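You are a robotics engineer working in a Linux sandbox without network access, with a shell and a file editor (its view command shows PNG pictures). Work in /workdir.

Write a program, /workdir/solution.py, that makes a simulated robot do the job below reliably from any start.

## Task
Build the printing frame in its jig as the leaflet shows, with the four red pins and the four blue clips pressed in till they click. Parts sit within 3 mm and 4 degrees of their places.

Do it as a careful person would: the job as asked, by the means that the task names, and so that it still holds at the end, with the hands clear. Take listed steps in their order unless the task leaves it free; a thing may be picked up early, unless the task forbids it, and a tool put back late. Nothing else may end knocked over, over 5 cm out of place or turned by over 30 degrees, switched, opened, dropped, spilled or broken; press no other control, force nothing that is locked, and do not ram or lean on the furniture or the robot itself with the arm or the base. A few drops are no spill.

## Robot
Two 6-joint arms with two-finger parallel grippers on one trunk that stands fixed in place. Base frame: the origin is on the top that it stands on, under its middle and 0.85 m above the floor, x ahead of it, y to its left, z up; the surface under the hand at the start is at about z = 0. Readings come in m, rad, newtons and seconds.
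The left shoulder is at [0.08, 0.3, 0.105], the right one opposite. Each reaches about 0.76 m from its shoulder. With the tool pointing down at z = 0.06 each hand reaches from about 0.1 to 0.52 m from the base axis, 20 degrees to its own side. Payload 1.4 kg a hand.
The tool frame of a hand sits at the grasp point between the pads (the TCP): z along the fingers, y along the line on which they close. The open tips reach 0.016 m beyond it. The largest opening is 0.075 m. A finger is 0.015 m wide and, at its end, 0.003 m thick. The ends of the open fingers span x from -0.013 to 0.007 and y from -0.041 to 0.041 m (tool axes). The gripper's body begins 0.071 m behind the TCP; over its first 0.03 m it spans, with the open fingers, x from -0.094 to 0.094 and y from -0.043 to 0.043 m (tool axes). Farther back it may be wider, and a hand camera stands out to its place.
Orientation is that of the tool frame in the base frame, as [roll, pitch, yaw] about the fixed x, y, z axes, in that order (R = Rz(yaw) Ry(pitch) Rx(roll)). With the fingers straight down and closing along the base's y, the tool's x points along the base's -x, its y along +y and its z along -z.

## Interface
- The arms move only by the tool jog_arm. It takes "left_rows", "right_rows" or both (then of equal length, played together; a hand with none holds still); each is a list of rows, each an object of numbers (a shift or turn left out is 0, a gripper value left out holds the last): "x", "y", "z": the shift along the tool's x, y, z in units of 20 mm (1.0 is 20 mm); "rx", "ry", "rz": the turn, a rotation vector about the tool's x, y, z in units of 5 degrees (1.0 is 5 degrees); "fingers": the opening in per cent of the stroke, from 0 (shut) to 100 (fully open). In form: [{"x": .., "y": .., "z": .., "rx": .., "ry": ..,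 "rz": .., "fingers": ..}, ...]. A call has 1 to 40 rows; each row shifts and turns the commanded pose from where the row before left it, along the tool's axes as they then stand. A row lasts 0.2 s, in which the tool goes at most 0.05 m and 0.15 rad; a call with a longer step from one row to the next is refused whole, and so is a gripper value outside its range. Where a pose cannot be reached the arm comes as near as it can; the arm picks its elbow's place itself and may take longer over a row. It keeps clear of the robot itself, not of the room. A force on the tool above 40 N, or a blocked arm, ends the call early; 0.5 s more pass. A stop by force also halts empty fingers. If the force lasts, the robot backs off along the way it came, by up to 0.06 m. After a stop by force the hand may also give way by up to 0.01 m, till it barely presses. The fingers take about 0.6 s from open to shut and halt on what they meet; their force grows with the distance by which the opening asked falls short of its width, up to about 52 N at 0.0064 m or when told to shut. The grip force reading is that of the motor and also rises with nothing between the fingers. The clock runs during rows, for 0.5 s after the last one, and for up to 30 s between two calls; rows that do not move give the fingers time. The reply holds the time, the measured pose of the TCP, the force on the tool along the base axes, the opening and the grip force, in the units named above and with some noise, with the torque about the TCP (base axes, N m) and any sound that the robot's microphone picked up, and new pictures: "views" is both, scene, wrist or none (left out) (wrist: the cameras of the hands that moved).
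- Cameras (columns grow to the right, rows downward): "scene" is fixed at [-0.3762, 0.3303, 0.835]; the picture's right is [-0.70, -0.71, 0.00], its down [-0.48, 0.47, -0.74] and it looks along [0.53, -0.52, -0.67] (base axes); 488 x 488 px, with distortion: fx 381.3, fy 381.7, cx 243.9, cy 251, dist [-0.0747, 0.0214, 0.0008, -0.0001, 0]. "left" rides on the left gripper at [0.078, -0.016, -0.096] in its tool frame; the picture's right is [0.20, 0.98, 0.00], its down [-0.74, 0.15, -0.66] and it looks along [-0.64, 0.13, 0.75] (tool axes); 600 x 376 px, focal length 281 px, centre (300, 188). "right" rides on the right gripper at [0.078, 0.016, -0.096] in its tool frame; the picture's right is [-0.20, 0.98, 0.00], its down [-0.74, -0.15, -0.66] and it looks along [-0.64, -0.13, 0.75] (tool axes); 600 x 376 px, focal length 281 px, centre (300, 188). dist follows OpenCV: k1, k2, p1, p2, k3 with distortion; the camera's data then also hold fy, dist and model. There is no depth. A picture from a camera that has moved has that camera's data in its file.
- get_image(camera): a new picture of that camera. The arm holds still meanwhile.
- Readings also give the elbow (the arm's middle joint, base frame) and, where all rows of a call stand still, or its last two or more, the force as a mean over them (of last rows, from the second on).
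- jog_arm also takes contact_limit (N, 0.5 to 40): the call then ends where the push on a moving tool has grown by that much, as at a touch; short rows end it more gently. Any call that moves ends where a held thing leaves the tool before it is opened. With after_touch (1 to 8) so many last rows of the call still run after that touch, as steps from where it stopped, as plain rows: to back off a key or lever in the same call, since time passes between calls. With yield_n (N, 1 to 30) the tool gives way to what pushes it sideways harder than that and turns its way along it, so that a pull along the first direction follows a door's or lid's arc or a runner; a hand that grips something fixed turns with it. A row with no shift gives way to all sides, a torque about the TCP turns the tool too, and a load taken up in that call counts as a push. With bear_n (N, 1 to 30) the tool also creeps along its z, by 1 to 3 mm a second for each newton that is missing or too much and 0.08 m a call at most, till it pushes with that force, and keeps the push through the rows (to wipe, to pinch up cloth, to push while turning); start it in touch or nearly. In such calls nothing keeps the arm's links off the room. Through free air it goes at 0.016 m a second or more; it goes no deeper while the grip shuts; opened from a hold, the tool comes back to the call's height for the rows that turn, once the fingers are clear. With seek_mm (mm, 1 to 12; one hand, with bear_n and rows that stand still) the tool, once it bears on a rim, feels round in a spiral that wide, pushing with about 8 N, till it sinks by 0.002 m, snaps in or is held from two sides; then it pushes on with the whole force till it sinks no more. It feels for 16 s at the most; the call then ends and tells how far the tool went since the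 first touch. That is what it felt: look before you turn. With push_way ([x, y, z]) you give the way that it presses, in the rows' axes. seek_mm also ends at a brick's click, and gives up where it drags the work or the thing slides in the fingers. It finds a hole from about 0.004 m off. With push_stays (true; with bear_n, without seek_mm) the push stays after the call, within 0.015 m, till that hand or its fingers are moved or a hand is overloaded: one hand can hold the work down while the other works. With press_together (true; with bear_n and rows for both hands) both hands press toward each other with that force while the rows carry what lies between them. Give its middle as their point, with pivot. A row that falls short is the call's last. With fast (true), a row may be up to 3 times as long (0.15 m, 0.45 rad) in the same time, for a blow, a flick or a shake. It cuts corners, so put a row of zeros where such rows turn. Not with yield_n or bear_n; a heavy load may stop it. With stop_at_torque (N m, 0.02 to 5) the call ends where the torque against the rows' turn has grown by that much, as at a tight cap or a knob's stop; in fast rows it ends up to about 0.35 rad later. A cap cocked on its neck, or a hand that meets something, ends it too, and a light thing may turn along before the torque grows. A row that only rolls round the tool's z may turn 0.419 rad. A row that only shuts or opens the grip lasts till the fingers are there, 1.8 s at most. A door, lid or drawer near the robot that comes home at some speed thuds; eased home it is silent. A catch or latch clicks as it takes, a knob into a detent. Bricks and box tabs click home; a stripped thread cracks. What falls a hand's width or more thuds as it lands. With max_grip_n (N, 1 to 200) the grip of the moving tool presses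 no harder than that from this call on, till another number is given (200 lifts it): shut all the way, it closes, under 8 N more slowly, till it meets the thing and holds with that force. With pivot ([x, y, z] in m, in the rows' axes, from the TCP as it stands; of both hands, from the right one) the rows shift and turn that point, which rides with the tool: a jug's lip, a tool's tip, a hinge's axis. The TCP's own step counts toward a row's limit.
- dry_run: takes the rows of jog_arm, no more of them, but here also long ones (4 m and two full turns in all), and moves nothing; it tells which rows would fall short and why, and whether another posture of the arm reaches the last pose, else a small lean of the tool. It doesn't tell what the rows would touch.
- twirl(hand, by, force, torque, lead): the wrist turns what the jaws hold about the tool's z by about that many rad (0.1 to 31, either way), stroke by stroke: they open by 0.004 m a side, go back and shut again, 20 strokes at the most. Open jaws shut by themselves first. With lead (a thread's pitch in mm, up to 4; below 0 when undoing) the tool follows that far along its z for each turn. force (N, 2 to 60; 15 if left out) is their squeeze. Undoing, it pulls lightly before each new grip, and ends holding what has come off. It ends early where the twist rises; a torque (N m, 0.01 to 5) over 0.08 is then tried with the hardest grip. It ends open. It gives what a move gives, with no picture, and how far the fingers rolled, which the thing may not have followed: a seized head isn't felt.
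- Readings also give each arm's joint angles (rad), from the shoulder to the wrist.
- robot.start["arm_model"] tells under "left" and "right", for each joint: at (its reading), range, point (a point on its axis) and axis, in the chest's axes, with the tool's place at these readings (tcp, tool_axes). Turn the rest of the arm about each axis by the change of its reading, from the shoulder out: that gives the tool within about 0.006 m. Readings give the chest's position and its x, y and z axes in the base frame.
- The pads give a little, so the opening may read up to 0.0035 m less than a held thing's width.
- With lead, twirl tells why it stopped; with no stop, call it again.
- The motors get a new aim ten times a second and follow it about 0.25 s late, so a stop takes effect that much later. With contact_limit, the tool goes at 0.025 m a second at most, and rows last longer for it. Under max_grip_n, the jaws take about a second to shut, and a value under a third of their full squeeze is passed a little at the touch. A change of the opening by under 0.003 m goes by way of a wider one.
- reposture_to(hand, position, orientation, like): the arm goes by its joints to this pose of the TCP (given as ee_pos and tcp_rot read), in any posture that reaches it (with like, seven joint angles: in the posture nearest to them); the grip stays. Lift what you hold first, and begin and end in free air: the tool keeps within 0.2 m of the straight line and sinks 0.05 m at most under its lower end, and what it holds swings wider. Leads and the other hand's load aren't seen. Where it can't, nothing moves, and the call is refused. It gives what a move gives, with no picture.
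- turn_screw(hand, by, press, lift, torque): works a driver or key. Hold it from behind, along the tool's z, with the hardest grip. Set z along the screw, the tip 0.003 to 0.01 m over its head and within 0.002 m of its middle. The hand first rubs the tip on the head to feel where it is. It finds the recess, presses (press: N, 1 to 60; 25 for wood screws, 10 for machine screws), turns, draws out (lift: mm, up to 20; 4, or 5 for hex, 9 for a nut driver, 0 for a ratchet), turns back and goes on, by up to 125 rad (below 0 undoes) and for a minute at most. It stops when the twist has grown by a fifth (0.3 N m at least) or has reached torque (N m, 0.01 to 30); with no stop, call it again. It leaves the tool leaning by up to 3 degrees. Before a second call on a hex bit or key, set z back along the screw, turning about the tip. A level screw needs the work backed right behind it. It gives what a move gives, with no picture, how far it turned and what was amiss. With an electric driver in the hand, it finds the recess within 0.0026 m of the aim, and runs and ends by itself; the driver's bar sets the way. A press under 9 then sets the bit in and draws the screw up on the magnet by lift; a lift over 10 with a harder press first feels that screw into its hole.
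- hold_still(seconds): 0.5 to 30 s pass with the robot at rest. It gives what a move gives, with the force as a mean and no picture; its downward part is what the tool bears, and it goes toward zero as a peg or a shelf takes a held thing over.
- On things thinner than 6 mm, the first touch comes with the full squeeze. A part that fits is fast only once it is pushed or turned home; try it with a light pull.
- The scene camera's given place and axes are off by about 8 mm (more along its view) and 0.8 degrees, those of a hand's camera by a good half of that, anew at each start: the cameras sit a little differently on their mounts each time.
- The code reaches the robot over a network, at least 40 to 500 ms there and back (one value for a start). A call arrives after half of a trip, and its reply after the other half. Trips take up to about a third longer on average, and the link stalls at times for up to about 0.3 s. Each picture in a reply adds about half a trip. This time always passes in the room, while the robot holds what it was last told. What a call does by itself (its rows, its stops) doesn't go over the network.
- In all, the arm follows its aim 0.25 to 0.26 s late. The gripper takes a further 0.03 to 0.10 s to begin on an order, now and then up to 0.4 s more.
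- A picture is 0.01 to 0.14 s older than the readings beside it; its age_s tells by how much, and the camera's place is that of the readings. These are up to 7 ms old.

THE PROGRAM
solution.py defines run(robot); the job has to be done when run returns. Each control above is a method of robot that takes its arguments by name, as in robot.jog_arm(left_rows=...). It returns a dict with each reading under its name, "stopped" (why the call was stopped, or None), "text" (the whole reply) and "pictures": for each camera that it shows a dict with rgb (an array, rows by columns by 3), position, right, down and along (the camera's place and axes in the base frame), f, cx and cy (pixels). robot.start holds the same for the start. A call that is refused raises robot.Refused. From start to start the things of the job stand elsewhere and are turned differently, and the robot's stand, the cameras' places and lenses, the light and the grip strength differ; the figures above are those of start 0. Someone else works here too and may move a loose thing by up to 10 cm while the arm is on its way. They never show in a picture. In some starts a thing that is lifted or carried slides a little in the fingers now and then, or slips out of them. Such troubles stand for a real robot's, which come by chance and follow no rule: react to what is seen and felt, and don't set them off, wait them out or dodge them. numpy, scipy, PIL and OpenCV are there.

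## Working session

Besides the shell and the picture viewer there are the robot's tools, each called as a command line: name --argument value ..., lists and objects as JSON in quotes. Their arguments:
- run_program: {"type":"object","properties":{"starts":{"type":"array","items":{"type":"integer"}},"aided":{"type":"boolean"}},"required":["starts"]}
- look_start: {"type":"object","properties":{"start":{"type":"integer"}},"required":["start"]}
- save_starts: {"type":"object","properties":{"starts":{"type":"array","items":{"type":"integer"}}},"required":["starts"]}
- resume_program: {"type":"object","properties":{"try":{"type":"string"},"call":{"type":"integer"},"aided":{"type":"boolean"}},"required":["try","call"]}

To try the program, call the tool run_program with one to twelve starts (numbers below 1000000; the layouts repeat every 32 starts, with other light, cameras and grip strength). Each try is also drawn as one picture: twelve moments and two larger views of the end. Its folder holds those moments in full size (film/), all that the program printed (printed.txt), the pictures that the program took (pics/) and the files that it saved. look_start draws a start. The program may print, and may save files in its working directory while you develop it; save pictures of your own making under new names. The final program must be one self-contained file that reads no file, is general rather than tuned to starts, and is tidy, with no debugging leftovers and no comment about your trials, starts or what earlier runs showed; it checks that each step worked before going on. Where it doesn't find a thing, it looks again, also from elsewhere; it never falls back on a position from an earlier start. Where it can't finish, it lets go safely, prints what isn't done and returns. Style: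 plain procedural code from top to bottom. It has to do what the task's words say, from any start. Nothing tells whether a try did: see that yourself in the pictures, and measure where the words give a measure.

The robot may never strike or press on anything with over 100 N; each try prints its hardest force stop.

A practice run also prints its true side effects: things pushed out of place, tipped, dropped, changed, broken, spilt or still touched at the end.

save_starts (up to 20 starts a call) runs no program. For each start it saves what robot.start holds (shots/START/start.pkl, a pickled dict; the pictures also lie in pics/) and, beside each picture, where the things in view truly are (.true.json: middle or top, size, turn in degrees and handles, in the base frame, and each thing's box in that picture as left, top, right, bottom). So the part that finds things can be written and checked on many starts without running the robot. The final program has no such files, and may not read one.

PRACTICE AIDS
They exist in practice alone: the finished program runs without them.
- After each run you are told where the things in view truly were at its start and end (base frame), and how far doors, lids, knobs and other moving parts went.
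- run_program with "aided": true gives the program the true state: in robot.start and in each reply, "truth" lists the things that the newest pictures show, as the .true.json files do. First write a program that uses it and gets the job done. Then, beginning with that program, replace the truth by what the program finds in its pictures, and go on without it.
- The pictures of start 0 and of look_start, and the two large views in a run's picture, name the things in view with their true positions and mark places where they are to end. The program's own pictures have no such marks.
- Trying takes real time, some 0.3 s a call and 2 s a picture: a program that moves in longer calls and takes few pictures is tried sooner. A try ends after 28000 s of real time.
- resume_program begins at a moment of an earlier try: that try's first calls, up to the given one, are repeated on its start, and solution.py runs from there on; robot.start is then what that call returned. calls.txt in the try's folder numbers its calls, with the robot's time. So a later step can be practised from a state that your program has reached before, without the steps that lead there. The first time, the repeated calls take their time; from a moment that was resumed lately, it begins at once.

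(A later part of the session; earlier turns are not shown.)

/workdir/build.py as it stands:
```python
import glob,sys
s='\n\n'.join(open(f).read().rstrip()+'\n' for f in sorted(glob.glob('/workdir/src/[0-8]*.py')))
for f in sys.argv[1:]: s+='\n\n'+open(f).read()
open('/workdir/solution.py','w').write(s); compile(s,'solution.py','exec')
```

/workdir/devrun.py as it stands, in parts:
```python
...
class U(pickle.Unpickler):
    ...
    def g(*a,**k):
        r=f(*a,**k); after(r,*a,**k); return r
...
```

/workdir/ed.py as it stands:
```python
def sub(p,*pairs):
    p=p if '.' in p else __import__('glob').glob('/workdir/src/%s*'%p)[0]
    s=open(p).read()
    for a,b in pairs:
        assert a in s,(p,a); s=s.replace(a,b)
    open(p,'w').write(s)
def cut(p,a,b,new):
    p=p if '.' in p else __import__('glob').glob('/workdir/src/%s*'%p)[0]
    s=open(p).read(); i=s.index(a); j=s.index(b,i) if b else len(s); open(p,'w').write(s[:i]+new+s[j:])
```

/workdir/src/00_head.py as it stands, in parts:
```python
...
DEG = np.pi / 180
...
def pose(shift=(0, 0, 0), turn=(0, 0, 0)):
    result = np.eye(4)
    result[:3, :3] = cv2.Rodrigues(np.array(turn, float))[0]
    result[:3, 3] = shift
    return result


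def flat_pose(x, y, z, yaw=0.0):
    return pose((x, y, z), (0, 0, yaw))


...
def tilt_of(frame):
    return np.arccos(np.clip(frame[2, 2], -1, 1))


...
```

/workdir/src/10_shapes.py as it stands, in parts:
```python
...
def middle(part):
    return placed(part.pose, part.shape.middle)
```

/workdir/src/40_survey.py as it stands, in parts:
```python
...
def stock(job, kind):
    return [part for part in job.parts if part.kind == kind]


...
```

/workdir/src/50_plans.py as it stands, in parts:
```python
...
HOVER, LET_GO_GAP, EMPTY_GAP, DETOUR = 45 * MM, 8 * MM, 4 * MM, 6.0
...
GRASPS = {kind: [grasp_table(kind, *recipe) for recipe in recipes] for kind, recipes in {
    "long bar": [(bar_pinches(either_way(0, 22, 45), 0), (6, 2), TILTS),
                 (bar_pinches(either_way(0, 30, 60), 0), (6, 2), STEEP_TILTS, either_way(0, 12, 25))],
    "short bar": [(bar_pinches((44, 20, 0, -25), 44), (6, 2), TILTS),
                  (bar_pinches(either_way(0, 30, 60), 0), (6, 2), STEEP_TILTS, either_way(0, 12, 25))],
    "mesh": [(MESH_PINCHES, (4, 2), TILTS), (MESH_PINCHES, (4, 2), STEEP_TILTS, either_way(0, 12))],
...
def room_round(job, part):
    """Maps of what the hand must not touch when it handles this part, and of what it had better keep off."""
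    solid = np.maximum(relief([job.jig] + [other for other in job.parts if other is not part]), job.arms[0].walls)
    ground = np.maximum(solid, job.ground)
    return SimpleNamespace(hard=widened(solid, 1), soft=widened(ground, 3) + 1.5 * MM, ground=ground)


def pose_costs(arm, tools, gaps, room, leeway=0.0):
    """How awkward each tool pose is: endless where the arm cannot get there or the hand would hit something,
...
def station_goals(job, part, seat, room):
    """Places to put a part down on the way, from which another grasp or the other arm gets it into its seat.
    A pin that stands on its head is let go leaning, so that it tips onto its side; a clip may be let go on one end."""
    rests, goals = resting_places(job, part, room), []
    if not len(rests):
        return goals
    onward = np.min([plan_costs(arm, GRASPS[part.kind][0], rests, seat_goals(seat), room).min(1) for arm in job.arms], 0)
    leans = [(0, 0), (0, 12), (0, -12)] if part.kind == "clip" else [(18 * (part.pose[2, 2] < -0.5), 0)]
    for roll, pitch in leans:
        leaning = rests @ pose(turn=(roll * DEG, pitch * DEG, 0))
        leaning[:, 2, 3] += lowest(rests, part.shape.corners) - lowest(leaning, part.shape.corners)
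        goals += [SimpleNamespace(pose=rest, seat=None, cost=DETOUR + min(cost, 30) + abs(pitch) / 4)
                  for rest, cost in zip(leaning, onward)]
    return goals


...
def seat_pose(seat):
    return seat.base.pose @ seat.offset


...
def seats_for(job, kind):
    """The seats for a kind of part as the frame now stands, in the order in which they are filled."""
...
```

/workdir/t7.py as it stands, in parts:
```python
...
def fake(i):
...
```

```bash
cd /workdir && cat t7.py; echo -------; cat t37.py; echo ------; cat devrun.py; echo -----; cat x2.py; echo ----; cat x6.py
```

```text
# offline planner check on the true layouts
from dbg import *
import json,time
NAMES={'long frame bar':'long bar','short frame bar':'short bar','yellow mesh panel':'mesh','red corner pin':'pin','blue mesh clip':'clip'}
def fake(i):
    s=pickle.load(open(f'shots/{i}/start.pkl','rb')); rb=SimpleNamespace(start=s,Refused=KeyError,reposture_to=lambda **k:s)
    T=json.load(open(f'shots/{i}/pics/000_scene.true.json'))['things']
    job=SimpleNamespace(arms=[new_arm(rb,n) for n in('right','left')],parts=[])
    my=[t for t in T if 'mesh panel board' in t['name']] or [t for t in T if 'yellow' in t['name']]
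    jy=min((-.05,-.15,-.25),key=lambda y:abs(my[0]['centre'][1]-.295-y)); jx=.312
    if i in(15,17,19,29): jx=.262; jy=-.2 if i!=17 else -.3
    if i==20: jy=-.3; jx=.312
    job.jig=new_part('jig',flat_pose(jx,jy,0,90*DEG))
    job.work=job.jig
    for a in job.arms: a.walls=walls_round((jx,jy),job.arms)
    job.ground=np.float32(((abs(MAP_X-jx-.039)<.17)&(abs(MAP_Y-jy+.31)<.135)|(abs(MAP_X-jx-.075)<.135)&(abs(MAP_Y-jy-.295)<.12))*BOARD)
    job.parts.append(new_part('pin rack',flat_pose(jx-.025,jy+.295,.008,90*DEG)))
    for t in T:
        if t['name'] not in NAMES: continue
        k=NAMES[t['name']]; sh=SHAPES[k]; best=None
        for az in (np.arange(72)*5*DEG if t['tilt']>1 else [0]):
            F=pose(turn=t['tilt']*DEG*np.array([np.cos(az),np.sin(az),0]))@flat_pose(0,0,0,t['yaw']*DEG); F[:3,3]=t['centre']-placed(F,sh.middle)
            c=clash(job.ground,F,sh.skin)+3*abs(lowest(F,sh.corners)-max(0,t['foot_top_z'][0]))+(1e-3*np.cos(az-i) if k=='pin' else 0)
            if best is None or c<best[0]: best=c,F
        job.parts.append(new_part(k,tidied(k,best[1])))
    return job
if __name__=='__main__':
  for i in map(int,sys.argv[1:]):
    job=fake(i); out=[]; t0=time.time()
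    for kind in('long bar','short bar','pin','mesh','clip'):
        seats=seats_for(job,kind); out.append('|')
        while seats:
            loose=[p for p in stock(job,kind) if not p.seat]
            if not loose: break
            part=choose_part(job,loose,seats)
            for k in range(4):
                try: c=plan(job,part,seats[0],job.arms)
                except Stuck: out.append('XX%s%s/%d'%(kind,middle(part)[:2].round(2),tilt_of(part.pose)/DEG)); break
                G=c.grasp; arm=c.arm; arm.grip=inverse(G.held); arm.load=part; arm.gap=G.width; sk=length(between(G.pose,G.held)[3:])/DEG
                g=best_goal(job,arm,seats[0],c); tl=180-tilt_of(part.pose@G.pose)/DEG
                out.append('%s%.0f'%(arm.name[0],c.cost)+('t%d'%round(tl) if tl>3 else '')+('e' if arm.gap>.05 else '')+('k%d'%round(sk) if sk>1 else '')+('' if g.seat is seats[0] else 'H' if g.seat else 'S'))
                part.pose=tidied(kind,g.pose)
                if g.seat is seats[0]: break
                if kind=='pin' and not g.seat and part.pose[2,2]<-.1: part.pose=raised(part.pose,-.009)@pose(turn=(-18*DEG,0,0))
            part.seat=seats.pop(0); part.pose=seat_pose(part.seat)
    print(i,'%.0fs'%(time.time()-t0),*out,flush=True)
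-------
from t7 import *
job=fake(3)
part=[p for p in stock(job,'pin') if p.pose[2,2]<-.5][0]; room=room_round(job,part); arm=job.arms[1]
print(middle(part))
SH=[((0,0,10),spin,7.8,0) for spin in range(0,360,15)]
for name,G in (('usual',GRASPS['pin'][0]),('unusual',GRASPS['pin'][1]),('shaft',grasp_table('pin',SH,(4.5,2.5),either_way(*range(120,181,10))))):
  for nm,a in zip('rl',job.arms):
    c=pose_costs(a,part.pose@G.pose,G.opening,room); k=c.argmin(); T=part.pose@G.pose[k]
    print(name,nm,len(c),np.isfinite(c).sum(),c.min().round(1),'tilt',round(180-tilt_of(T)/DEG),angles_for(a,T),body_room(a,angles_for(a,T)))
------
"""dev helpers appended to the built program"""
import pickle,time,sys,os,copy
np.set_printoptions(precision=4,suppress=True,linewidth=200)
DEV=SimpleNamespace(n=0,t=0,log=[],f=None,last=None,view=None,stuck=0,cap=14)
def tr(*a):
    if DEV.f is None: DEV.f=open('trace.txt','w')
    print('%d %.0fs'%(DEV.n,DEV.t),*a,file=DEV.f,flush=True)
def mm(v,d=1): return ' '.join('%.*f'%(d,x*1000) for x in np.ravel(v))
def st(v): return mm(v[:3])+' | '+' '.join('%.1f'%(x/DEG) for x in v[3:])
class Rec:
    def __init__(s,robot): s.r=robot; s.start=robot.start; s.Refused=robot.Refused
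    def __getattr__(s,n):
        if n=='r' or n.startswith('__'): raise AttributeError(n)
        def f(**k):
            r=getattr(s.r,n)(**k); DEV.n+=1; DEV.t=r.get('t',DEV.t); DEV.last=r
            DEV.log.append(('call',DEV.n,n,k,{a:b for a,b in r.items() if a!='pictures'}))
            if r.get('stopped'): tr('STOPPED',r['stopped'])
            for a in r:
                if 'hear' in a: tr('SOUND',r[a])
            if 'short by' in r['text']: tr('SHORT',[l for l in r['text'].split('\n') if 'short by' in l][0][-110:])
            return r
        return f
def save_log(): pickle.dump(DEV.log,open('log.pkl','wb'))
def slim(job):
    j=copy.copy(job); j.arms=[copy.copy(a) for a in job.arms]
    for a in j.arms: a.robot=None; a.picture=None; a.reply=None; a.walls=None
    j.ground=np.packbits(job.ground>0) if job.ground is not None else None
    return j
class P(pickle.Pickler):
    def persistent_id(s,o):
        if isinstance(o,SimpleNamespace) and hasattr(o,'pieces'): return [k for k,v in SHAPES.items() if v is o][0]
class U(pickle.Unpickler):
    def persistent_load(s,k): return SHAPES[k]
def checkpoint(job,tag,extra=None):
    P(open('ck_%d.pkl'%DEV.n,'wb')).dump((slim(job),extra)); tr('CHECKPOINT',tag)
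def unpack(path):
    job,extra=U(open(path,'rb')).load()
    job.ground=np.float32(np.unpackbits(job.ground)[:MAP_X.size].reshape(MAP_X.shape)*BOARD)
    for a in job.arms: a.walls=walls_round(job.jig.pose[:2,3],job.arms); a.__dict__.setdefault("setbacks",[])
    job.__dict__.setdefault('work',job.jig)
    for a in job.arms: a.__dict__.setdefault('sounds','')
    for p in job.parts: p.__dict__.setdefault('home',bool(p.seat))
    return job,extra
def restore(robot,path):
    job,extra=unpack(path); DEV.n=int(path.split('_')[-1][:-4])
    for a in job.arms: a.robot=robot; take_readings(a,robot.start); regain(a); a.bias*=0; a.picture=None
    return job,extra
def wrap(name,after):
    f=globals()[name]
    def g(*a,**k):
        r=f(*a,**k); after(r,*a,**k); return r
    globals()[name]=g
def _look(v,arm):
    v.n=DEV.n; v.name=arm.name; v.gap=arm.gap
    DEV.log.append(('view',DEV.n,arm.name,dict(tool=v.tool,camera=v.camera,gap=arm.gap,readings=v.readings,way=v.way,focal=v.focal,centre=v.centre)))
def _refit(s,job,views,part,guess,*a,**k):
  tr('  fit',part.kind,'pic',*[v.n for v in views],'q%.2f/%d'%(s.quality,s.hits),st(between(guess,s.pose)))
  for view in views:
    DEV.log.append(('fit',view.n,view.name,dict(kind=part.kind,guess=guess,pose=s.pose,tool=view.tool,camera=view.camera,doubt=a[0],q=s.quality,others=[(o.kind,o.pose) for o in others_than(job,part)])))
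def _drive(r,arm,path,*a,**k):
    if len(path): tr('  drive',arm.name[0],len(path),'err',st(between(tool_at(arm,path[-1]),tool_of(arm))),'dq',mm(angles_of(arm)-path[-1],0),'bias',mm(arm.bias,0),'way',''.join('-0+'[int(w)+1] for w in arm.way))
def _plan(c,job,part,seats,arms):
    g=c.grasp; tr('plan',part.kind,mm(middle(part),0),'tilt %.0f'%(tilt_of(part.pose)/DEG),c.arm.name,'cost %.1f'%c.cost,'skew %.0f'%(length(between(g.pose,g.held)[3:])/DEG),'tooltilt %.0f'%(180-tilt_of(part.pose@g.pose)/DEG),'open',mm(g.opening,0),len(c.goals))
wrap('look',_look); wrap('refit',_refit); wrap('drive',_drive); wrap('plan',_plan)
wrap('measure_grip',lambda r,job,arm,view: tr('  grip gap',mm(arm.gap),'mid',mm(placed(arm.grip,arm.load.shape.middle))))
wrap('sight_goal',lambda t,job,arm,goal: tr('  at',st(between(t,tool_of(arm)@arm.grip))))
wrap('sits',lambda r,kind,place,frame,*a: tr('sits',kind,r,st(between(place,frame))))
wrap('plan_press',lambda r,job,part: tr('press',r[0].name,'tilt %.0f'%(180-tilt_of(r[1])/DEG)))
wrap('best_goal',lambda g,job,arm,seats,c: tr('goal',mm(g.pose[:3,3],0),'seat' if g.seat else 'station'))
def _send(r,arm,aims,**k):
    if k.get('rest')==2: tr('  push',mm(tool_of(arm)[:3,3]),arm.reply[arm.name+'_force'])
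wrap('send',_send)
def _init(s,*a):
    Exception.__init__(s,*a); tr('STUCK',*a); DEV.stuck+=1
    if DEV.stuck>DEV.cap: print('too many:',*a); raise SystemExit
Stuck.__init__=_init
wrap('survey',lambda r,job: [tr('found',p.kind,mm(middle(p),0),'yaw %.0f tilt %.0f'%(yaw_of(p.pose)/DEG,tilt_of(p.pose)/DEG)) for p in [job.jig]+job.parts])
wrap('sight_jig',lambda s,view,guess: tr('  jig',view.n,s and 'q%.2f/%d '%(s.quality,s.hits)+st(between(guess,s.pose))))
wrap('calibrate',lambda r,job,arm,d: tr('errors',*[mm(arm.errors[s],0)+' /' for s in(AT_FOOT,ZERO,MOUNT)]))
def truth(reply,name): return [t for t in reply.get('truth',[]) if name in t['name']]

def carry_on(robot,job,seats=None,until=None):
    try:
        for kind in PLACES:
            done=sum(p.home for p in stock(job,kind))
            if done==KINDS[kind].count: continue
            if not seats or seats[0].kind!=kind: seats=seats_for(job,kind)[done:]
            while seats:
                fill_seat(job,seats); seats=seats[1:]; checkpoint(job,kind,seats)
            if kind==until: break
        else: press_again(job)
    except (Stuck,robot.Refused) as e: print('GAVE UP',e)
    finish(job)
-----
def run(robot):
    robot=Rec(robot)
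    try:
        job=new_job(robot); survey(job); checkpoint(job,'survey'); carry_on(robot,job)
    finally: save_log()
----
def _letgo(arm,shove=0.0,_f=let_go):
    def y(): return [([round(c*1e3) for c in t['centre']],t['tilt'],[round(z*1e3) for z in t['foot_top_z']]) for t in truth(DEV.last,'yellow')]
    if shove: tr('MESH held',y())
    _f(arm,shove)
    if shove: tr('MESH free',y())
let_go=_letgo
def run(robot):
    robot=Rec(robot)
    try:
        job=new_job(robot); survey(job); checkpoint(job,'survey')
        try:
            for kind in PLACES:
                seats=seats_for(job,kind)
                while seats:
                    fill_seat(job,seats)
                    if kind=='mesh':
                        for k in range(4):
                            part=stock(job,'mesh')[0]; part.home=False
                            for a in job.arms: a.setbacks.append(tool_of(a))
                            try: move_part(job,part,seats[0]); job.arms[0].setbacks.append(job.arms[0].picked_at)
                            except Stuck: pass
                            part.seat=None; fill_seat(job,seats)
                        for a in job.arms: a.setbacks=[]
                    seats=seats[1:]; checkpoint(job,kind,seats)
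            press_again(job)
        except (Stuck,robot.Refused) as e: print('GAVE UP',e)
        finish(job)
    finally: save_log()
```

```bash
cd /workdir && export OMP_NUM_THREADS=1 && cat dbg.py && python3 build.py && python3 t7.py 3 && cat > t38.py <<'EOF'
from t7 import *
job=fake(3)
for kind in('long bar','short bar'):
    seats=seats_for(job,kind)
    for p,s in zip(stock(job,kind),seats): p.seat=s; p.pose=seat_pose(s)
seats=seats_for(job,'pin')
part=[p for p in stock(job,'pin') if p.pose[2,2]<-.5][0]; room=room_round(job,part); arm=job.arms[1]
for p in stock(job,'pin'): print(middle(p),tilt_of(p.pose)/DEG)
for seat in seats:
    goals=station_goals(job,part,seat,room); print(len(goals), sorted(set(tuple((g.pose[:3,3]*1000).round(-1)) for g in goals))[:5], min(g.cost for g in goals))
    for G in GRASPS['pin']:
        c=pose_costs(arm,part.pose@G.pose,G.opening,room); us=np.isfinite(c)
        ends=np.array([g.pose for g in goals])[:,None]@G.held[us]
        pl=pose_costs(arm,ends,G.width[us]+LET_GO_GAP,room)
        print(us.sum(),np.isfinite(pl).sum(),sorted(set((180-np.array([tilt_of(t) for t in part.pose@G.pose[us]])/DEG).round())))
EOF
python3 t38.py
```

```text
import glob,pickle,sys,cv2,numpy as np
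np.set_printoptions(precision=4,suppress=True,linewidth=170)
for _f in sorted(glob.glob('/workdir/src/[0-8]*.py')): exec(compile(open(_f).read(),_f,'exec'))
def u8(v): return np.ascontiguousarray(np.clip(v.rgb[...,::-1],0,255).astype(np.uint8))
def draw(view,items,others=(),s=3,crop=True,pad=25):
    im=cv2.resize(u8(view),None,fx=s,fy=s,interpolation=cv2.INTER_CUBIC); A=[]
    for shape,T in items:
        p,n,k,_=edges_of_pieces(view,shape,T,others)
        if not len(p): continue
        px,_=project(view,placed(T,p)); m,t,_=find_edges(view,px,n,k,2); A.append(px)
        for a,mm,tt in zip(px,m,t):
            c=(0,255,0) if tt>.5 and abs(mm)<.9 else (255,0,255) if tt>.5 else (255,255,0)
            cv2.circle(im,tuple(((a+.5)*s*16-8).astype(int)),20,c,-1,cv2.LINE_AA,4)
    if crop and A:
        A=np.vstack(A); lo=np.maximum(A.min(0)-pad,0).astype(int)*s; hi=(A.max(0)+pad).astype(int)*s; im=im[lo[1]:hi[1],lo[0]:hi[0]]
    return im
def sheet(ims,out='/workdir/v/a.png',W=1800):
    rows=[[]];w=0
    for i in ims:
        i=i[:,:W]
        if w+i.shape[1]>W: rows.append([]);w=0
        rows[-1].append(i);w+=i.shape[1]
    R=[]
    for r in rows:
        H=max(i.shape[0] for i in r); a=np.hstack([cv2.copyMakeBorder(i,0,H-i.shape[0],0,0,0) for i in r]); R.append(cv2.copyMakeBorder(a,0,2,0,W-a.shape[1],0))
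    cv2.imwrite(out,np.vstack(R))
class Replay:
    class Refused(Exception): pass
    def __init__(s,run): s.log=pickle.load(open(run+'/log.pkl','rb')); s.start=s.log[0][2]; s.i=0
    def jog_arm(s,**k):
        s.i+=1; return s.log[s.i][2]
def views_of(run):
    """all pictures of a logged run as views, with fresh arms; way from the commanded joint path"""
    rb=Replay(run); arms={n:new_arm(rb,n) for n in('left','right')}; V=[]; lag=[]
    cmd={n:links(a,a.readings)[-1] for n,a in arms.items()}; qa={n:a.readings.copy() for n,a in arms.items()}
    for i,(nm,k,r) in enumerate(rb.log[1:],1):
        for n,a in arms.items():
            if n+'_rows' not in k: continue
            for w in k[n+'_rows']:
                cmd[n]=cmd[n]@pose([w.get(c,0)*.02 for c in 'xyz'],[w.get(c,0)*5*DEG for c in('rx','ry','rz')]); q=plain_joints(a,cmd[n])
                a.way=np.where(abs(q-qa[n])>1e-4,np.sign(q-qa[n]),a.way); qa[n]=q
            take_readings(a,r); lag.append((n,a.way.copy(),qa[n]-a.readings,a.readings.copy(),i))
            if n in (r.get('pictures') or {}):
                v=look(a); v.arm=a; v.i=i; v.reply=r; v.name=n; V.append(v)
    return arms,V,lag
3 7s | r2 r1 | r8t4S r1 r1 | XXpin[0.18 0.26]/180 r1 l8t35 r9t36 | l2t10 | r9t28e r1 r9t35 r5t23
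[0.219 0.219 0.009] 91.0
[0.531 0.129 0.017] 0.0
[0.178 0.258 0.017] 180.0
[ 0.131 -0.133  0.017] 0.0
288 [(np.float64(90.0), np.float64(-50.0), np.float64(20.0)), (np.float64(90.0), np.float64(40.0), np.float64(20.0)), (np.float64(100.0), np.float64(-60.0), np.float64(20.0)), (np.float64(100.0), np.float64(-40.0), np.float64(20.0)), (np.float64(100.0), np.float64(30.0), np.float64(20.0))] 13.816310168547881
20 0 [np.float64(30.0), np.float64(35.0)]
160 0 [np.float64(0.0), np.float64(10.0), np.float64(20.0), np.float64(30.0)]
288 [(np.float64(90.0), np.float64(-50.0), np.float64(20.0)), (np.float64(90.0), np.float64(40.0), np.float64(20.0)), (np.float64(100.0), np.float64(-60.0), np.float64(20.0)), (np.float64(100.0), np.float64(-40.0), np.float64(20.0)), (np.float64(100.0), np.float64(30.0), np.float64(20.0))] 14.046527985715443
20 0 [np.float64(30.0), np.float64(35.0)]
160 0 [np.float64(0.0), np.float64(10.0), np.float64(20.0), np.float64(30.0)]
288 [(np.float64(90.0), np.float64(-50.0), np.float64(20.0)), (np.float64(90.0), np.float64(40.0), np.float64(20.0)), (np.float64(100.0), np.float64(-60.0), np.float64(20.0)), (np.float64(100.0), np.float64(-40.0), np.float64(20.0)), (np.float64(100.0), np.float64(30.0), np.float64(20.0))] 14.161473522280454
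20 0 [np.float64(30.0), np.float64(35.0)]
160 0 [np.float64(0.0), np.float64(10.0), np.float64(20.0), np.float64(30.0)]
288 [(np.float64(90.0), np.float64(-50.0), np.float64(20.0)), (np.float64(90.0), np.float64(40.0), np.float64(20.0)), (np.float64(100.0), np.float64(-60.0), np.float64(20.0)), (np.float64(100.0), np.float64(-40.0), np.float64(20.0)), (np.float64(100.0), np.float64(30.0), np.float64(20.0))] 13.725972527884991
20 0 [np.float64(30.0), np.float64(35.0)]
160 0 [np.float64(0.0), np.float64(10.0), np.float64(20.0), np.float64(30.0)]
```

```bash
cd /workdir && export OMP_NUM_THREADS=1 && python3 - <<'EOF'
from ed import *
sub('50',('''    leans = [(0, 0), (0, 12), (0, -12)] if part.kind == "clip" else [(18 * (part.pose[2, 2] < -0.5), 0)]
    for roll, pitch in leans:
        leaning = rests @ pose(turn=(roll * DEG, pitch * DEG, 0))
''','''    leans = [(0, pitch, 0) for pitch in ((0, 12, -12) if part.kind == "clip" else (0,))]
    if part.pose[2, 2] < -0.5:
        rests, onward, leans = rests[::2], onward[::2], [(18, 0, spin) for spin in range(0, 360, 30)]
    for roll, pitch, spin in leans:
        leaning = rests @ pose(turn=(roll * DEG, pitch * DEG, 0)) @ flat_pose(0, 0, 0, spin * DEG)
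'''))
EOF
python3 build.py && /usr/bin/time -v python3 t7.py 3 2>&1 | egrep "^3|Maximum res|Error|error"; python3 t7.py 3 5 13
```

```text
3 7s | r2 r1 | r8t4S r1 r1 | l18t30S r9t35 r1 l8t35 r9t36 | l2t10 | r9t28e r1 r9t35 r5t23
5 2s | r1 r1 | r1 r1 | r6t28 r1 l2t10 l6t3 | l2t10 | r4t20 r1 r9t35 r4t20
13 5s | r2 r1 | r1 r1 | r1 r2 l4t13 l1 | l2t10 | r4t18 r2t3 r11t24k34 r4t19
```

```bash
cd /workdir && export OMP_NUM_THREADS=1 && rm -rf src_bak4 && cp -r src src_bak4 && python3 build.py devrun.py x6.py && free -m && df -h /workdir | tail -1
```

```text
               total        used        free      shared  buff/cache   available
Mem:            3984         347        3461          13         408        3636
Swap:              0           0           0
/dev/vda        252G  3.3G   78G   4% /
```

run_program --starts '[99,113,114,119,83,116,69,98]' --aided true

```text
start 99: the program ran to its end; ended at 2078 s after 660 calls; force stops 0; side effects: none; picture: runs/028_start99/film.png
truly, at the start (base frame, m): long frame bar middle [0.313, -0.563, 0.024], turned 90.0 degrees; short frame bar middle [0.415, -0.355, 0.02], turned -180.0 degrees; long frame bar middle [0.263, -0.46, 0.024], turned 90.0 degrees; short frame bar middle [0.525, -0.412, 0.02], turned 178.0 degrees; yellow mesh panel middle [0.427, 0.145, 0.016], turned -90.0 degrees; red corner pin middle [0.219, 0.219, 0.009], turned 178.0 degrees; blue mesh clip middle [0.548, -0.558, 0.006], turned -124.0 degrees; red corner pin middle [0.531, 0.129, 0.017], turned -22.0 degrees; blue mesh clip middle [0.076, -0.485, 0.005], turned 150.0 degrees; red corner pin middle [0.178, 0.258, 0.017], turned -31.0 degrees; blue mesh clip middle [0.457, -0.606, 0.011], turned 154.0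 degrees; red corner pin middle [0.131, -0.133, 0.017], turned -161.0 degrees; blue mesh clip middle [0.6, -0.468, 0.005], turned 25.0 degrees; mesh panel board middle [0.387, 0.145, 0.016], turned -90.0 degrees; front panel of the first station middle [0.127, -0.782, 0.0], its own corners [[0.088, -0.624, 0.0], [0.084, -0.925, 0.0], [0.19, -0.949, 0.0], [0.202, -0.63, 0.0]], 100% lying open; sample screen middle [0.425, 0.47, 0.013], turned -90.0 degrees
truly, at the end (base frame, m): long frame bar middle [0.397, -0.149, 0.032], turned 90.0 degrees; short frame bar middle [0.311, -0.034, 0.028], turned 180.0 degrees; long frame bar middle [0.226, -0.149, 0.032], turned -90.0 degrees; short frame bar middle [0.312, -0.265, 0.028], turned 0.0 degrees; yellow mesh panel middle [0.31, -0.148, 0.046], turned -90.0 degrees; red corner pin middle [0.226, -0.264, 0.036], turned 5.0 degrees; blue mesh clip middle [0.549, -0.558, 0.006], turned -122.0 degrees; red corner pin middle [0.397, -0.034, 0.035], turned -64.0 degrees; red corner pin middle [0.226, -0.034, 0.035], turned 88.0 degrees; blue mesh clip middle [0.457, -0.606, 0.011], turned 154.0 degrees; red corner pin middle [0.397, -0.264, 0.036], turned 118.0 degrees; blue mesh clip middle [0.6, -0.468, 0.005], turned 25.0 degrees; small squeegee middle [0.237, 0.47, 0.034], turned -90.0 degrees; front panel of the first station middle [0.127, -0.782, 0.0], its own corners [[0.088, -0.624, 0.0], [0.084, -0.925, 0.0], [0.19, -0.949, 0.0], [0.202, -0.63, 0.0]], 100% lying open; middle panel of the first station middle [0.29, -0.797, 0.0], its own corners [[0.25, -0.641, 0.0], [0.247, -0.94, 0.0], [0.351, -0.96, 0.0], [0.364, -0.65, 0.0]], 100% lying open; frame bar board middle [0.354, -0.46, 0.004], turned -90.0 degrees
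GAVE UP the mesh does not stay in its place
Not fitted: 1 x mesh, 4 x clip

start 113: the program ran to its end; ended at 1544 s after 538 calls; force stops 0; side effects: none; picture: runs/028_start113/film.png
truly, at the start (base frame, m): long frame bar middle [0.161, -0.61, 0.024], turned -90.0 degrees; short frame bar middle [0.353, -0.502, 0.02], turned -176.0 degrees; long frame bar middle [0.213, -0.61, 0.024], turned 90.0 degrees; short frame bar middle [0.447, -0.578, 0.02], turned 175.0 degrees; yellow mesh panel middle [0.373, 0.001, 0.016], turned 4.0 degrees; red corner pin middle [0.2, 0.008, 0.012], turned 55.0 degrees; blue mesh clip middle [0.086, -0.617, 0.005], turned 144.0 degrees; red corner pin middle [0.146, -0.032, 0.017], turned 151.0 degrees; red corner pin middle [0.355, -0.125, 0.025], turned -38.0 degrees; blue mesh clip middle [0.534, -0.68, 0.006], turned 95.0 degrees; red corner pin middle [0.409, -0.204, 0.017], turned 15.0 degrees; blue mesh clip middle [0.455, -0.653, 0.013], turned 90.0 degrees; sample screen middle [0.375, 0.32, 0.013], turned -90.0 degrees; frame bar board middle [0.301, -0.61, 0.004], turned -90.0 degrees; small squeegee middle [0.187, 0.32, 0.034], turned -90.0 degrees; red ink tub lid middle [0.682, 0.116, 0.106], turned -92.0 degrees
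truly, at the end (base frame, m): long frame bar middle [0.176, -0.3, 0.032], turned -90.0 degrees; short frame bar middle [0.261, -0.184, 0.028], turned -180.0 degrees; long frame bar middle [0.347, -0.299, 0.032], turned 90.0 degrees; short frame bar middle [0.262, -0.415, 0.028], turned 0.0 degrees; yellow mesh panel middle [0.261, -0.298, 0.044], turned -90.0 degrees; red corner pin middle [0.347, -0.414, 0.035], turned -33.0 degrees; blue mesh clip middle [0.18, -0.35, 0.045], turned 90.0 degrees; red corner pin middle [0.176, -0.185, 0.035], turned -99.0 degrees; blue mesh clip middle [0.344, -0.349, 0.045], turned 90.0 degrees; blue mesh clip middle [0.179, -0.25, 0.045], turned -90.0 degrees; red corner pin middle [0.346, -0.184, 0.035], turned 35.0 degrees; blue mesh clip middle [0.343, -0.249, 0.045], turned -90.0 degrees; frame bar board middle [0.301, -0.61, 0.004], turned -90.0 degrees; small squeegee middle [0.187, 0.32, 0.034], turned -90.0 degrees; front panel of the first station middle [0.077, -0.932, 0.0], its own corners [[0.038, -0.774, 0.0], [0.034, -1.075, 0.0], [0.14, -1.099, 0.0], [0.152, -0.78, 0.0]], 100% lying open; frame jig middle [0.262, -0.3, 0.013], turned -90.0 degrees
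truly, parts that move: first near wing screw turns from 0 (shut) to 180 (open) degrees: 0 at the start, 0 to 0 on the way, 0 at the end; first near register stop slides from -40 (shut) to 40 (open) mm: 0 at the start, 0 to 0 on the way, 0 at the end
The frame is built.

start 114: the program ran to its end; ended at 1941 s after 638 calls; force stops 0; side effects: none; picture: runs/028_start114/film.png
truly, at the start (base frame, m): long frame bar middle [0.211, -0.56, 0.024], turned -90.0 degrees; short frame bar middle [0.516, -0.465, 0.02], turned 179.0 degrees; long frame bar middle [0.079, -0.557, 0.016], turned -93.0 degrees; short frame bar middle [0.378, -0.526, 0.02], turned 4.0 degrees; yellow mesh panel middle [0.427, 0.045, 0.016], turned -90.0 degrees; red corner pin middle [0.152, -0.149, 0.017], turned 67.0 degrees; blue mesh clip middle [0.544, -0.692, 0.009], turned -61.0 degrees; red corner pin middle [0.219, -0.044, 0.017], turned 67.0 degrees; blue mesh clip middle [0.33, -0.676, 0.013], turned -102.0 degrees; red corner pin middle [0.197, 0.159, 0.017], turned -38.0 degrees; blue mesh clip middle [0.424, -0.681, 0.013], turned -169.0 degrees; red corner pin middle [0.529, 0.036, 0.017], turned -67.0 degrees; blue mesh clip middle [0.57, -0.584, 0.006], turned -89.0 degrees; sample screen middle [0.425, 0.37, 0.013], turned -90.0 degrees; small squeegee middle [0.237, 0.37, 0.034], turned -90.0 degrees; frame bar board middle [0.351, -0.56, 0.004], turned -90.0 degrees
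truly, at the end (base frame, m): long frame bar middle [0.227, -0.249, 0.032], turned -90.0 degrees; short frame bar middle [0.312, -0.134, 0.028], turned 180.0 degrees; long frame bar middle [0.397, -0.249, 0.032], turned 90.0 degrees; short frame bar middle [0.312, -0.365, 0.028], turned 0.0 degrees; yellow mesh panel middle [0.312, -0.248, 0.044], turned -90.0 degrees; red corner pin middle [0.227, -0.364, 0.036], turned -11.0 degrees; blue mesh clip middle [0.394, -0.199, 0.045], turned 89.0 degrees; red corner pin middle [0.398, -0.364, 0.035], turned 26.0 degrees; blue mesh clip middle [0.23, -0.199, 0.045], turned 90.0 degrees; red corner pin middle [0.397, -0.134, 0.035], turned -99.0 degrees; blue mesh clip middle [0.23, -0.299, 0.045], turned -90.0 degrees; red corner pin middle [0.226, -0.134, 0.035], turned 132.0 degrees; blue mesh clip middle [0.394, -0.299, 0.045], turned 89.0 degrees; frame bar board middle [0.352, -0.561, 0.004], turned -90.0 degrees; small squeegee middle [0.237, 0.37, 0.034], turned -90.0 degrees; front panel of the first station middle [0.127, -0.882, 0.0], its own corners [[0.088, -0.724, 0.0], [0.084, -1.025, 0.0], [0.19, -1.049, 0.0], [0.202, -0.73, 0.0]], 100% lying open
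The frame is built.

start 119: the program ran to its end; ended at 1878 s after 570 calls; force stops 0; side effects: none; picture: runs/028_start119/film.png
truly, at the start (base frame, m): long frame bar middle [0.238, -0.578, 0.024], turned -75.0 degrees; short frame bar middle [0.415, -0.455, 0.02], turned -180.0 degrees; long frame bar middle [0.576, -0.551, 0.017], turned -75.0 degrees; short frame bar middle [0.415, -0.519, 0.02], turned 0.0 degrees; yellow mesh panel middle [0.427, 0.045, 0.016], turned -90.0 degrees; red corner pin middle [0.163, -0.183, 0.017], turned 146.0 degrees; blue mesh clip middle [0.129, -0.589, 0.005], turned -77.0 degrees; red corner pin middle [0.208, -0.029, 0.017], turned -171.0 degrees; blue mesh clip middle [0.407, -0.7, 0.011], turned -6.0 degrees; red corner pin middle [0.169, -0.025, 0.017], turned -31.0 degrees; blue mesh clip middle [0.41, -0.618, 0.013], turned -159.0 degrees; red corner pin middle [0.501, -0.238, 0.017], turned 153.0 degrees; blue mesh clip middle [0.332, -0.71, 0.01], turned -87.0 degrees; sample screen middle [0.425, 0.37, 0.013], turned -90.0 degrees; small squeegee middle [0.237, 0.37, 0.034], turned -90.0 degrees; frame bar board middle [0.351, -0.56, 0.004], turned -90.0 degrees
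truly, at the end (base frame, m): long frame bar middle [0.226, -0.249, 0.032], turned -90.0 degrees; short frame bar middle [0.311, -0.134, 0.028], turned 180.0 degrees; long frame bar middle [0.397, -0.25, 0.032], turned 90.0 degrees; short frame bar middle [0.311, -0.365, 0.028], turned 0.0 degrees; yellow mesh panel middle [0.311, -0.249, 0.044], turned -90.0 degrees; red corner pin middle [0.396, -0.135, 0.036], turned 125.0 degrees; blue mesh clip middle [0.393, -0.2, 0.045], turned 90.0 degrees; red corner pin middle [0.397, -0.365, 0.035], turned 127.0 degrees; blue mesh clip middle [0.229, -0.199, 0.045], turned 91.0 degrees; red corner pin middle [0.226, -0.364, 0.035], turned -109.0 degrees; blue mesh clip middle [0.394, -0.3, 0.045], turned -91.0 degrees; red corner pin middle [0.226, -0.134, 0.035], turned -88.0 degrees; blue mesh clip middle [0.229, -0.299, 0.045], turned 90.0 degrees; frame bar board middle [0.356, -0.56, 0.004], turned -90.0 degrees; small squeegee middle [0.237, 0.37, 0.034], turned -90.0 degrees; front panel of the first station middle [0.127, -0.882, 0.0], its own corners [[0.088, -0.724, 0.0], [0.084, -1.025, 0.0], [0.19, -1.049, 0.0], [0.202, -0.73, 0.0]], 100% lying open
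truly, parts that move: first near wing screw turns from 0 (shut) to 180 (open) degrees: 0 at the start, 0 to 0 on the way, 0 at the end
The frame is built.

start 83: the program ran to its end; ended at 1998 s after 632 calls; force stops 0; side effects: none; picture: runs/028_start83/film.png
truly, at the start (base frame, m): long frame bar middle [0.084, -0.559, 0.021], turned -63.0 degrees; short frame bar middle [0.365, -0.405, 0.02], turned -180.0 degrees; long frame bar middle [0.213, -0.51, 0.024], turned 90.0 degrees; short frame bar middle [0.383, -0.473, 0.02], turned -169.0 degrees; yellow mesh panel middle [0.377, 0.095, 0.016], turned -90.0 degrees; red corner pin middle [0.267, 0.009, 0.025], turned 52.0 degrees; blue mesh clip middle [0.387, -0.639, 0.013], turned -167.0 degrees; red corner pin middle [0.203, -0.023, 0.014], turned 146.0 degrees; blue mesh clip middle [0.525, -0.58, 0.006], turned -178.0 degrees; red corner pin middle [0.43, -0.078, 0.017], turned 54.0 degrees; blue mesh clip middle [0.331, -0.564, 0.013], turned -111.0 degrees; red corner pin middle [0.465, -0.038, 0.017], turned -171.0 degrees; blue mesh clip middle [0.327, -0.666, 0.01], turned 91.0 degrees; sample screen middle [0.375, 0.42, 0.013], turned -90.0 degrees; frame bar board middle [0.301, -0.51, 0.004], turned -90.0 degrees; mesh panel board middle [0.337, 0.095, 0.016], turned -90.0 degrees
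truly, at the end (base frame, m): long frame bar middle [0.347, -0.199, 0.032], turned 90.0 degrees; short frame bar middle [0.261, -0.084, 0.028], turned -180.0 degrees; long frame bar middle [0.177, -0.199, 0.032], turned -90.0 degrees; short frame bar middle [0.262, -0.315, 0.028], turned 0.0 degrees; yellow mesh panel middle [0.262, -0.199, 0.044], turned -90.0 degrees; red corner pin middle [0.347, -0.314, 0.035], turned 51.0 degrees; blue mesh clip middle [0.344, -0.249, 0.045], turned -90.0 degrees; red corner pin middle [0.176, -0.084, 0.035], turned 67.0 degrees; blue mesh clip middle [0.18, -0.149, 0.045], turned 90.0 degrees; red corner pin middle [0.347, -0.084, 0.035], turned 34.0 degrees; blue mesh clip middle [0.18, -0.249, 0.045], turned -90.0 degrees; red corner pin middle [0.177, -0.314, 0.035], turned 110.0 degrees; blue mesh clip middle [0.344, -0.149, 0.045], turned -90.0 degrees; small squeegee middle [0.187, 0.42, 0.034], turned -90.0 degrees; frame bar board middle [0.301, -0.51, 0.004], turned -90.0 degrees; front panel of the first station middle [0.077, -0.832, 0.0], its own corners [[0.038, -0.674, 0.0], [0.034, -0.975, 0.0], [0.14, -0.999, 0.0], [0.152, -0.68, 0.0]], 100% lying open
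The frame is built.

start 116: the program ran to its end; ended at 1095 s after 281 calls; force stops 0; side effects: none; picture: runs/028_start116/film.png
truly, at the start (base frame, m): long frame bar middle [0.143, -0.612, 0.024], turned -92.0 degrees; short frame bar middle [0.35, -0.514, 0.02], turned 178.0 degrees; long frame bar middle [0.194, -0.614, 0.024], turned 88.0 degrees; short frame bar middle [0.347, -0.578, 0.02], turned -2.0 degrees; yellow mesh panel middle [0.348, -0.031, 0.016], turned -87.0 degrees; red corner pin middle [0.128, -0.105, 0.017], turned 66.0 degrees; blue mesh clip middle [0.065, -0.606, 0.005], turned 123.0 degrees; red corner pin middle [0.484, -0.039, 0.011], turned 91.0 degrees; blue mesh clip middle [0.299, -0.644, 0.013], turned -8.0 degrees; red corner pin middle [0.187, -0.01, 0.017], turned -122.0 degrees; blue mesh clip middle [0.537, -0.602, 0.005], turned 46.0 degrees; red corner pin middle [0.189, -0.05, 0.017], turned -169.0 degrees; blue mesh clip middle [0.448, -0.642, 0.013], turned -89.0 degrees; sample screen middle [0.375, 0.32, 0.013], turned -90.0 degrees; frame bar board middle [0.282, -0.617, 0.004], turned -92.0 degrees; small squeegee middle [0.187, 0.32, 0.034], turned -90.0 degrees
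truly, at the end (base frame, m): long frame bar middle [0.347, -0.301, 0.032], turned 90.0 degrees; short frame bar middle [0.261, -0.185, 0.028], turned 180.0 degrees; long frame bar middle [0.176, -0.299, 0.032], turned -90.0 degrees; short frame bar middle [0.262, -0.415, 0.028], turned -1.0 degrees; yellow mesh panel middle [0.347, -0.031, 0.016], turned -87.0 degrees; red corner pin middle [0.346, -0.185, 0.035], turned 27.0 degrees; blue mesh clip middle [0.065, -0.606, 0.005], turned 123.0 degrees; red corner pin middle [0.488, -0.004, 0.009], turned -86.0 degrees; blue mesh clip middle [0.299, -0.644, 0.013], turned -8.0 degrees; red corner pin middle [0.176, -0.414, 0.035], turned 157.0 degrees; blue mesh clip middle [0.537, -0.602, 0.005], turned 46.0 degrees; red corner pin middle [0.347, -0.416, 0.036], turned 111.0 degrees; blue mesh clip middle [0.448, -0.642, 0.013], turned -89.0 degrees; mesh panel board middle [0.335, -0.005, 0.016], turned -90.0 degrees; printing frame leaflet middle [0.602, -0.19, 0.133], turned -90.0 degrees; red ink tub lid middle [0.701, 0.123, 0.106], turned -95.0 degrees
too many: no way to grasp the pin was found

start 69: the program ran to its end; ended at 1686 s after 606 calls; force stops 0; side effects: none; picture: runs/028_start69/film.png
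truly, at the start (base frame, m): long frame bar middle [0.202, -0.466, 0.024], turned -90.0 degrees; short frame bar middle [0.405, -0.36, 0.02], turned -180.0 degrees; long frame bar middle [0.253, -0.466, 0.024], turned 90.0 degrees; short frame bar middle [0.347, -0.532, 0.02], turned 69.0 degrees; yellow mesh panel middle [0.43, 0.16, 0.016], turned 93.0 degrees; red corner pin middle [0.226, 0.232, 0.017], turned 169.0 degrees; blue mesh clip middle [0.59, -0.458, 0.005], turned -74.0 degrees; red corner pin middle [0.249, 0.06, 0.012], turned 161.0 degrees; red corner pin middle [0.189, 0.214, 0.017], turned -65.0 degrees; blue mesh clip middle [0.48, -0.571, 0.013], turned -175.0 degrees; red corner pin middle [0.211, 0.023, 0.017], turned -24.0 degrees; blue mesh clip middle [0.578, -0.547, 0.006], turned 157.0 degrees; mesh panel board middle [0.387, 0.145, 0.016], turned -90.0 degrees; front panel of the first station middle [0.127, -0.782, 0.0], its own corners [[0.088, -0.624, 0.0], [0.084, -0.925, 0.0], [0.19, -0.949, 0.0], [0.202, -0.63, 0.0]], 100% lying open; sample screen middle [0.425, 0.47, 0.013], turned -90.0 degrees; middle panel of the first station middle [0.29, -0.797, 0.0], its own corners [[0.25, -0.641, 0.0], [0.247, -0.94, 0.0], [0.351, -0.96, 0.0], [0.364, -0.65, 0.0]], 100% lying open
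truly, at the end (base frame, m): long frame bar middle [0.397, -0.149, 0.032], turned 90.0 degrees; short frame bar middle [0.311, -0.034, 0.028], turned -180.0 degrees; long frame bar middle [0.227, -0.149, 0.032], turned -90.0 degrees; short frame bar middle [0.311, -0.264, 0.028], turned 0.0 degrees; yellow mesh panel middle [0.311, -0.148, 0.044], turned 90.0 degrees; red corner pin middle [0.226, -0.034, 0.035], turned 49.0 degrees; blue mesh clip middle [0.394, -0.199, 0.045], turned 89.0 degrees; red corner pin middle [0.397, -0.264, 0.035], turned -121.0 degrees; blue mesh clip middle [0.23, -0.199, 0.045], turned -90.0 degrees; red corner pin middle [0.397, -0.034, 0.035], turned 34.0 degrees; blue mesh clip middle [0.229, -0.099, 0.045], turned -90.0 degrees; red corner pin middle [0.227, -0.264, 0.035], turned -45.0 degrees; blue mesh clip middle [0.394, -0.099, 0.045], turned -90.0 degrees; small squeegee middle [0.237, 0.47, 0.034], turned -90.0 degrees; front panel of the first station middle [0.127, -0.782, 0.0], its own corners [[0.088, -0.624, 0.0], [0.084, -0.925, 0.0], [0.19, -0.949, 0.0], [0.202, -0.63, 0.0]], 100% lying open; middle panel of the first station middle [0.29, -0.797, 0.0], its own corners [[0.25, -0.641, 0.0], [0.247, -0.94, 0.0], [0.351, -0.96, 0.0], [0.364, -0.65, 0.0]], 100% lying open
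The frame is built.

start 98: the program ran to its end; ended at 2189 s after 744 calls; force stops 0; side effects: none; picture: runs/028_start98/film.png
truly, at the start (base frame, m): long frame bar middle [0.16, -0.514, 0.02], turned 88.0 degrees; short frame bar middle [0.403, -0.34, 0.02], turned -2.0 degrees; long frame bar middle [0.263, -0.46, 0.024], turned 90.0 degrees; short frame bar middle [0.486, -0.424, 0.02], turned 7.0 degrees; yellow mesh panel middle [0.416, 0.156, 0.016], turned 77.0 degrees; red corner pin middle [0.244, 0.108, 0.017], turned -157.0 degrees; blue mesh clip middle [0.481, -0.6, 0.012], turned 74.0 degrees; red corner pin middle [0.273, 0.263, 0.025], turned 26.0 degrees; blue mesh clip middle [0.416, -0.608, 0.01], turned -159.0 degrees; red corner pin middle [0.219, 0.148, 0.017], turned -3.0 degrees; blue mesh clip middle [0.314, -0.607, 0.011], turned 109.0 degrees; red corner pin middle [0.268, 0.208, 0.026], turned 66.0 degrees; blue mesh clip middle [0.525, -0.502, 0.012], turned -120.0 degrees; mesh panel board middle [0.387, 0.145, 0.016], turned -90.0 degrees; front panel of the first station middle [0.127, -0.782, 0.0], its own corners [[0.088, -0.624, 0.0], [0.084, -0.925, 0.0], [0.19, -0.949, 0.0], [0.202, -0.63, 0.0]], 100% lying open; sample screen middle [0.425, 0.47, 0.013], turned -90.0 degrees
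truly, at the end (base frame, m): long frame bar middle [0.397, -0.149, 0.032], turned 90.0 degrees; short frame bar middle [0.313, -0.265, 0.028], turned 0.0 degrees; long frame bar middle [0.227, -0.15, 0.032], turned -90.0 degrees; short frame bar middle [0.312, -0.034, 0.028], turned 180.0 degrees; yellow mesh panel middle [0.312, -0.151, 0.044], turned 90.0 degrees; red corner pin middle [0.397, -0.264, 0.035], turned -177.0 degrees; red corner pin middle [0.397, -0.034, 0.035], turned -172.0 degrees; blue mesh clip middle [0.394, -0.199, 0.045], turned -90.0 degrees; blue mesh clip middle [0.394, -0.099, 0.045], turned -89.0 degrees; front panel of the first station middle [0.127, -0.782, 0.0], its own corners [[0.088, -0.624, 0.0], [0.084, -0.925, 0.0], [0.19, -0.949, 0.0], [0.202, -0.63, 0.0]], 100% lying open; small squeegee middle [0.237, 0.47, 0.034], turned -90.0 degrees; middle panel of the first station middle [0.29, -0.797, 0.0], its own corners [[0.25, -0.641, 0.0], [0.247, -0.94, 0.0], [0.351, -0.96, 0.0], [0.364, -0.65, 0.0]], 100% lying open; frame bar board middle [0.353, -0.462, 0.004], turned -90.0 degrees; first near wing screw middle [-0.112, -0.796, 0.025], turned to 0.0 degrees (shut 0.0, open 180.0); first near register stop middle [-0.107, -0.796, -0.007], slid to 0.0 (shut -0.04, open 0.04); sample screen middle [0.425, 0.47, 0.013], turned -90.0 degrees
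truly, parts that move: first near wing screw turns from 0 (shut) to 180 (open) degrees: 0 at the start, 0 to 0 on the way, 0 at the end; first near register stop slides from -40 (shut) to 40 (open) mm: 0 at the start, 0 to 0 on the way, 0 at the end
The frame is built.
```

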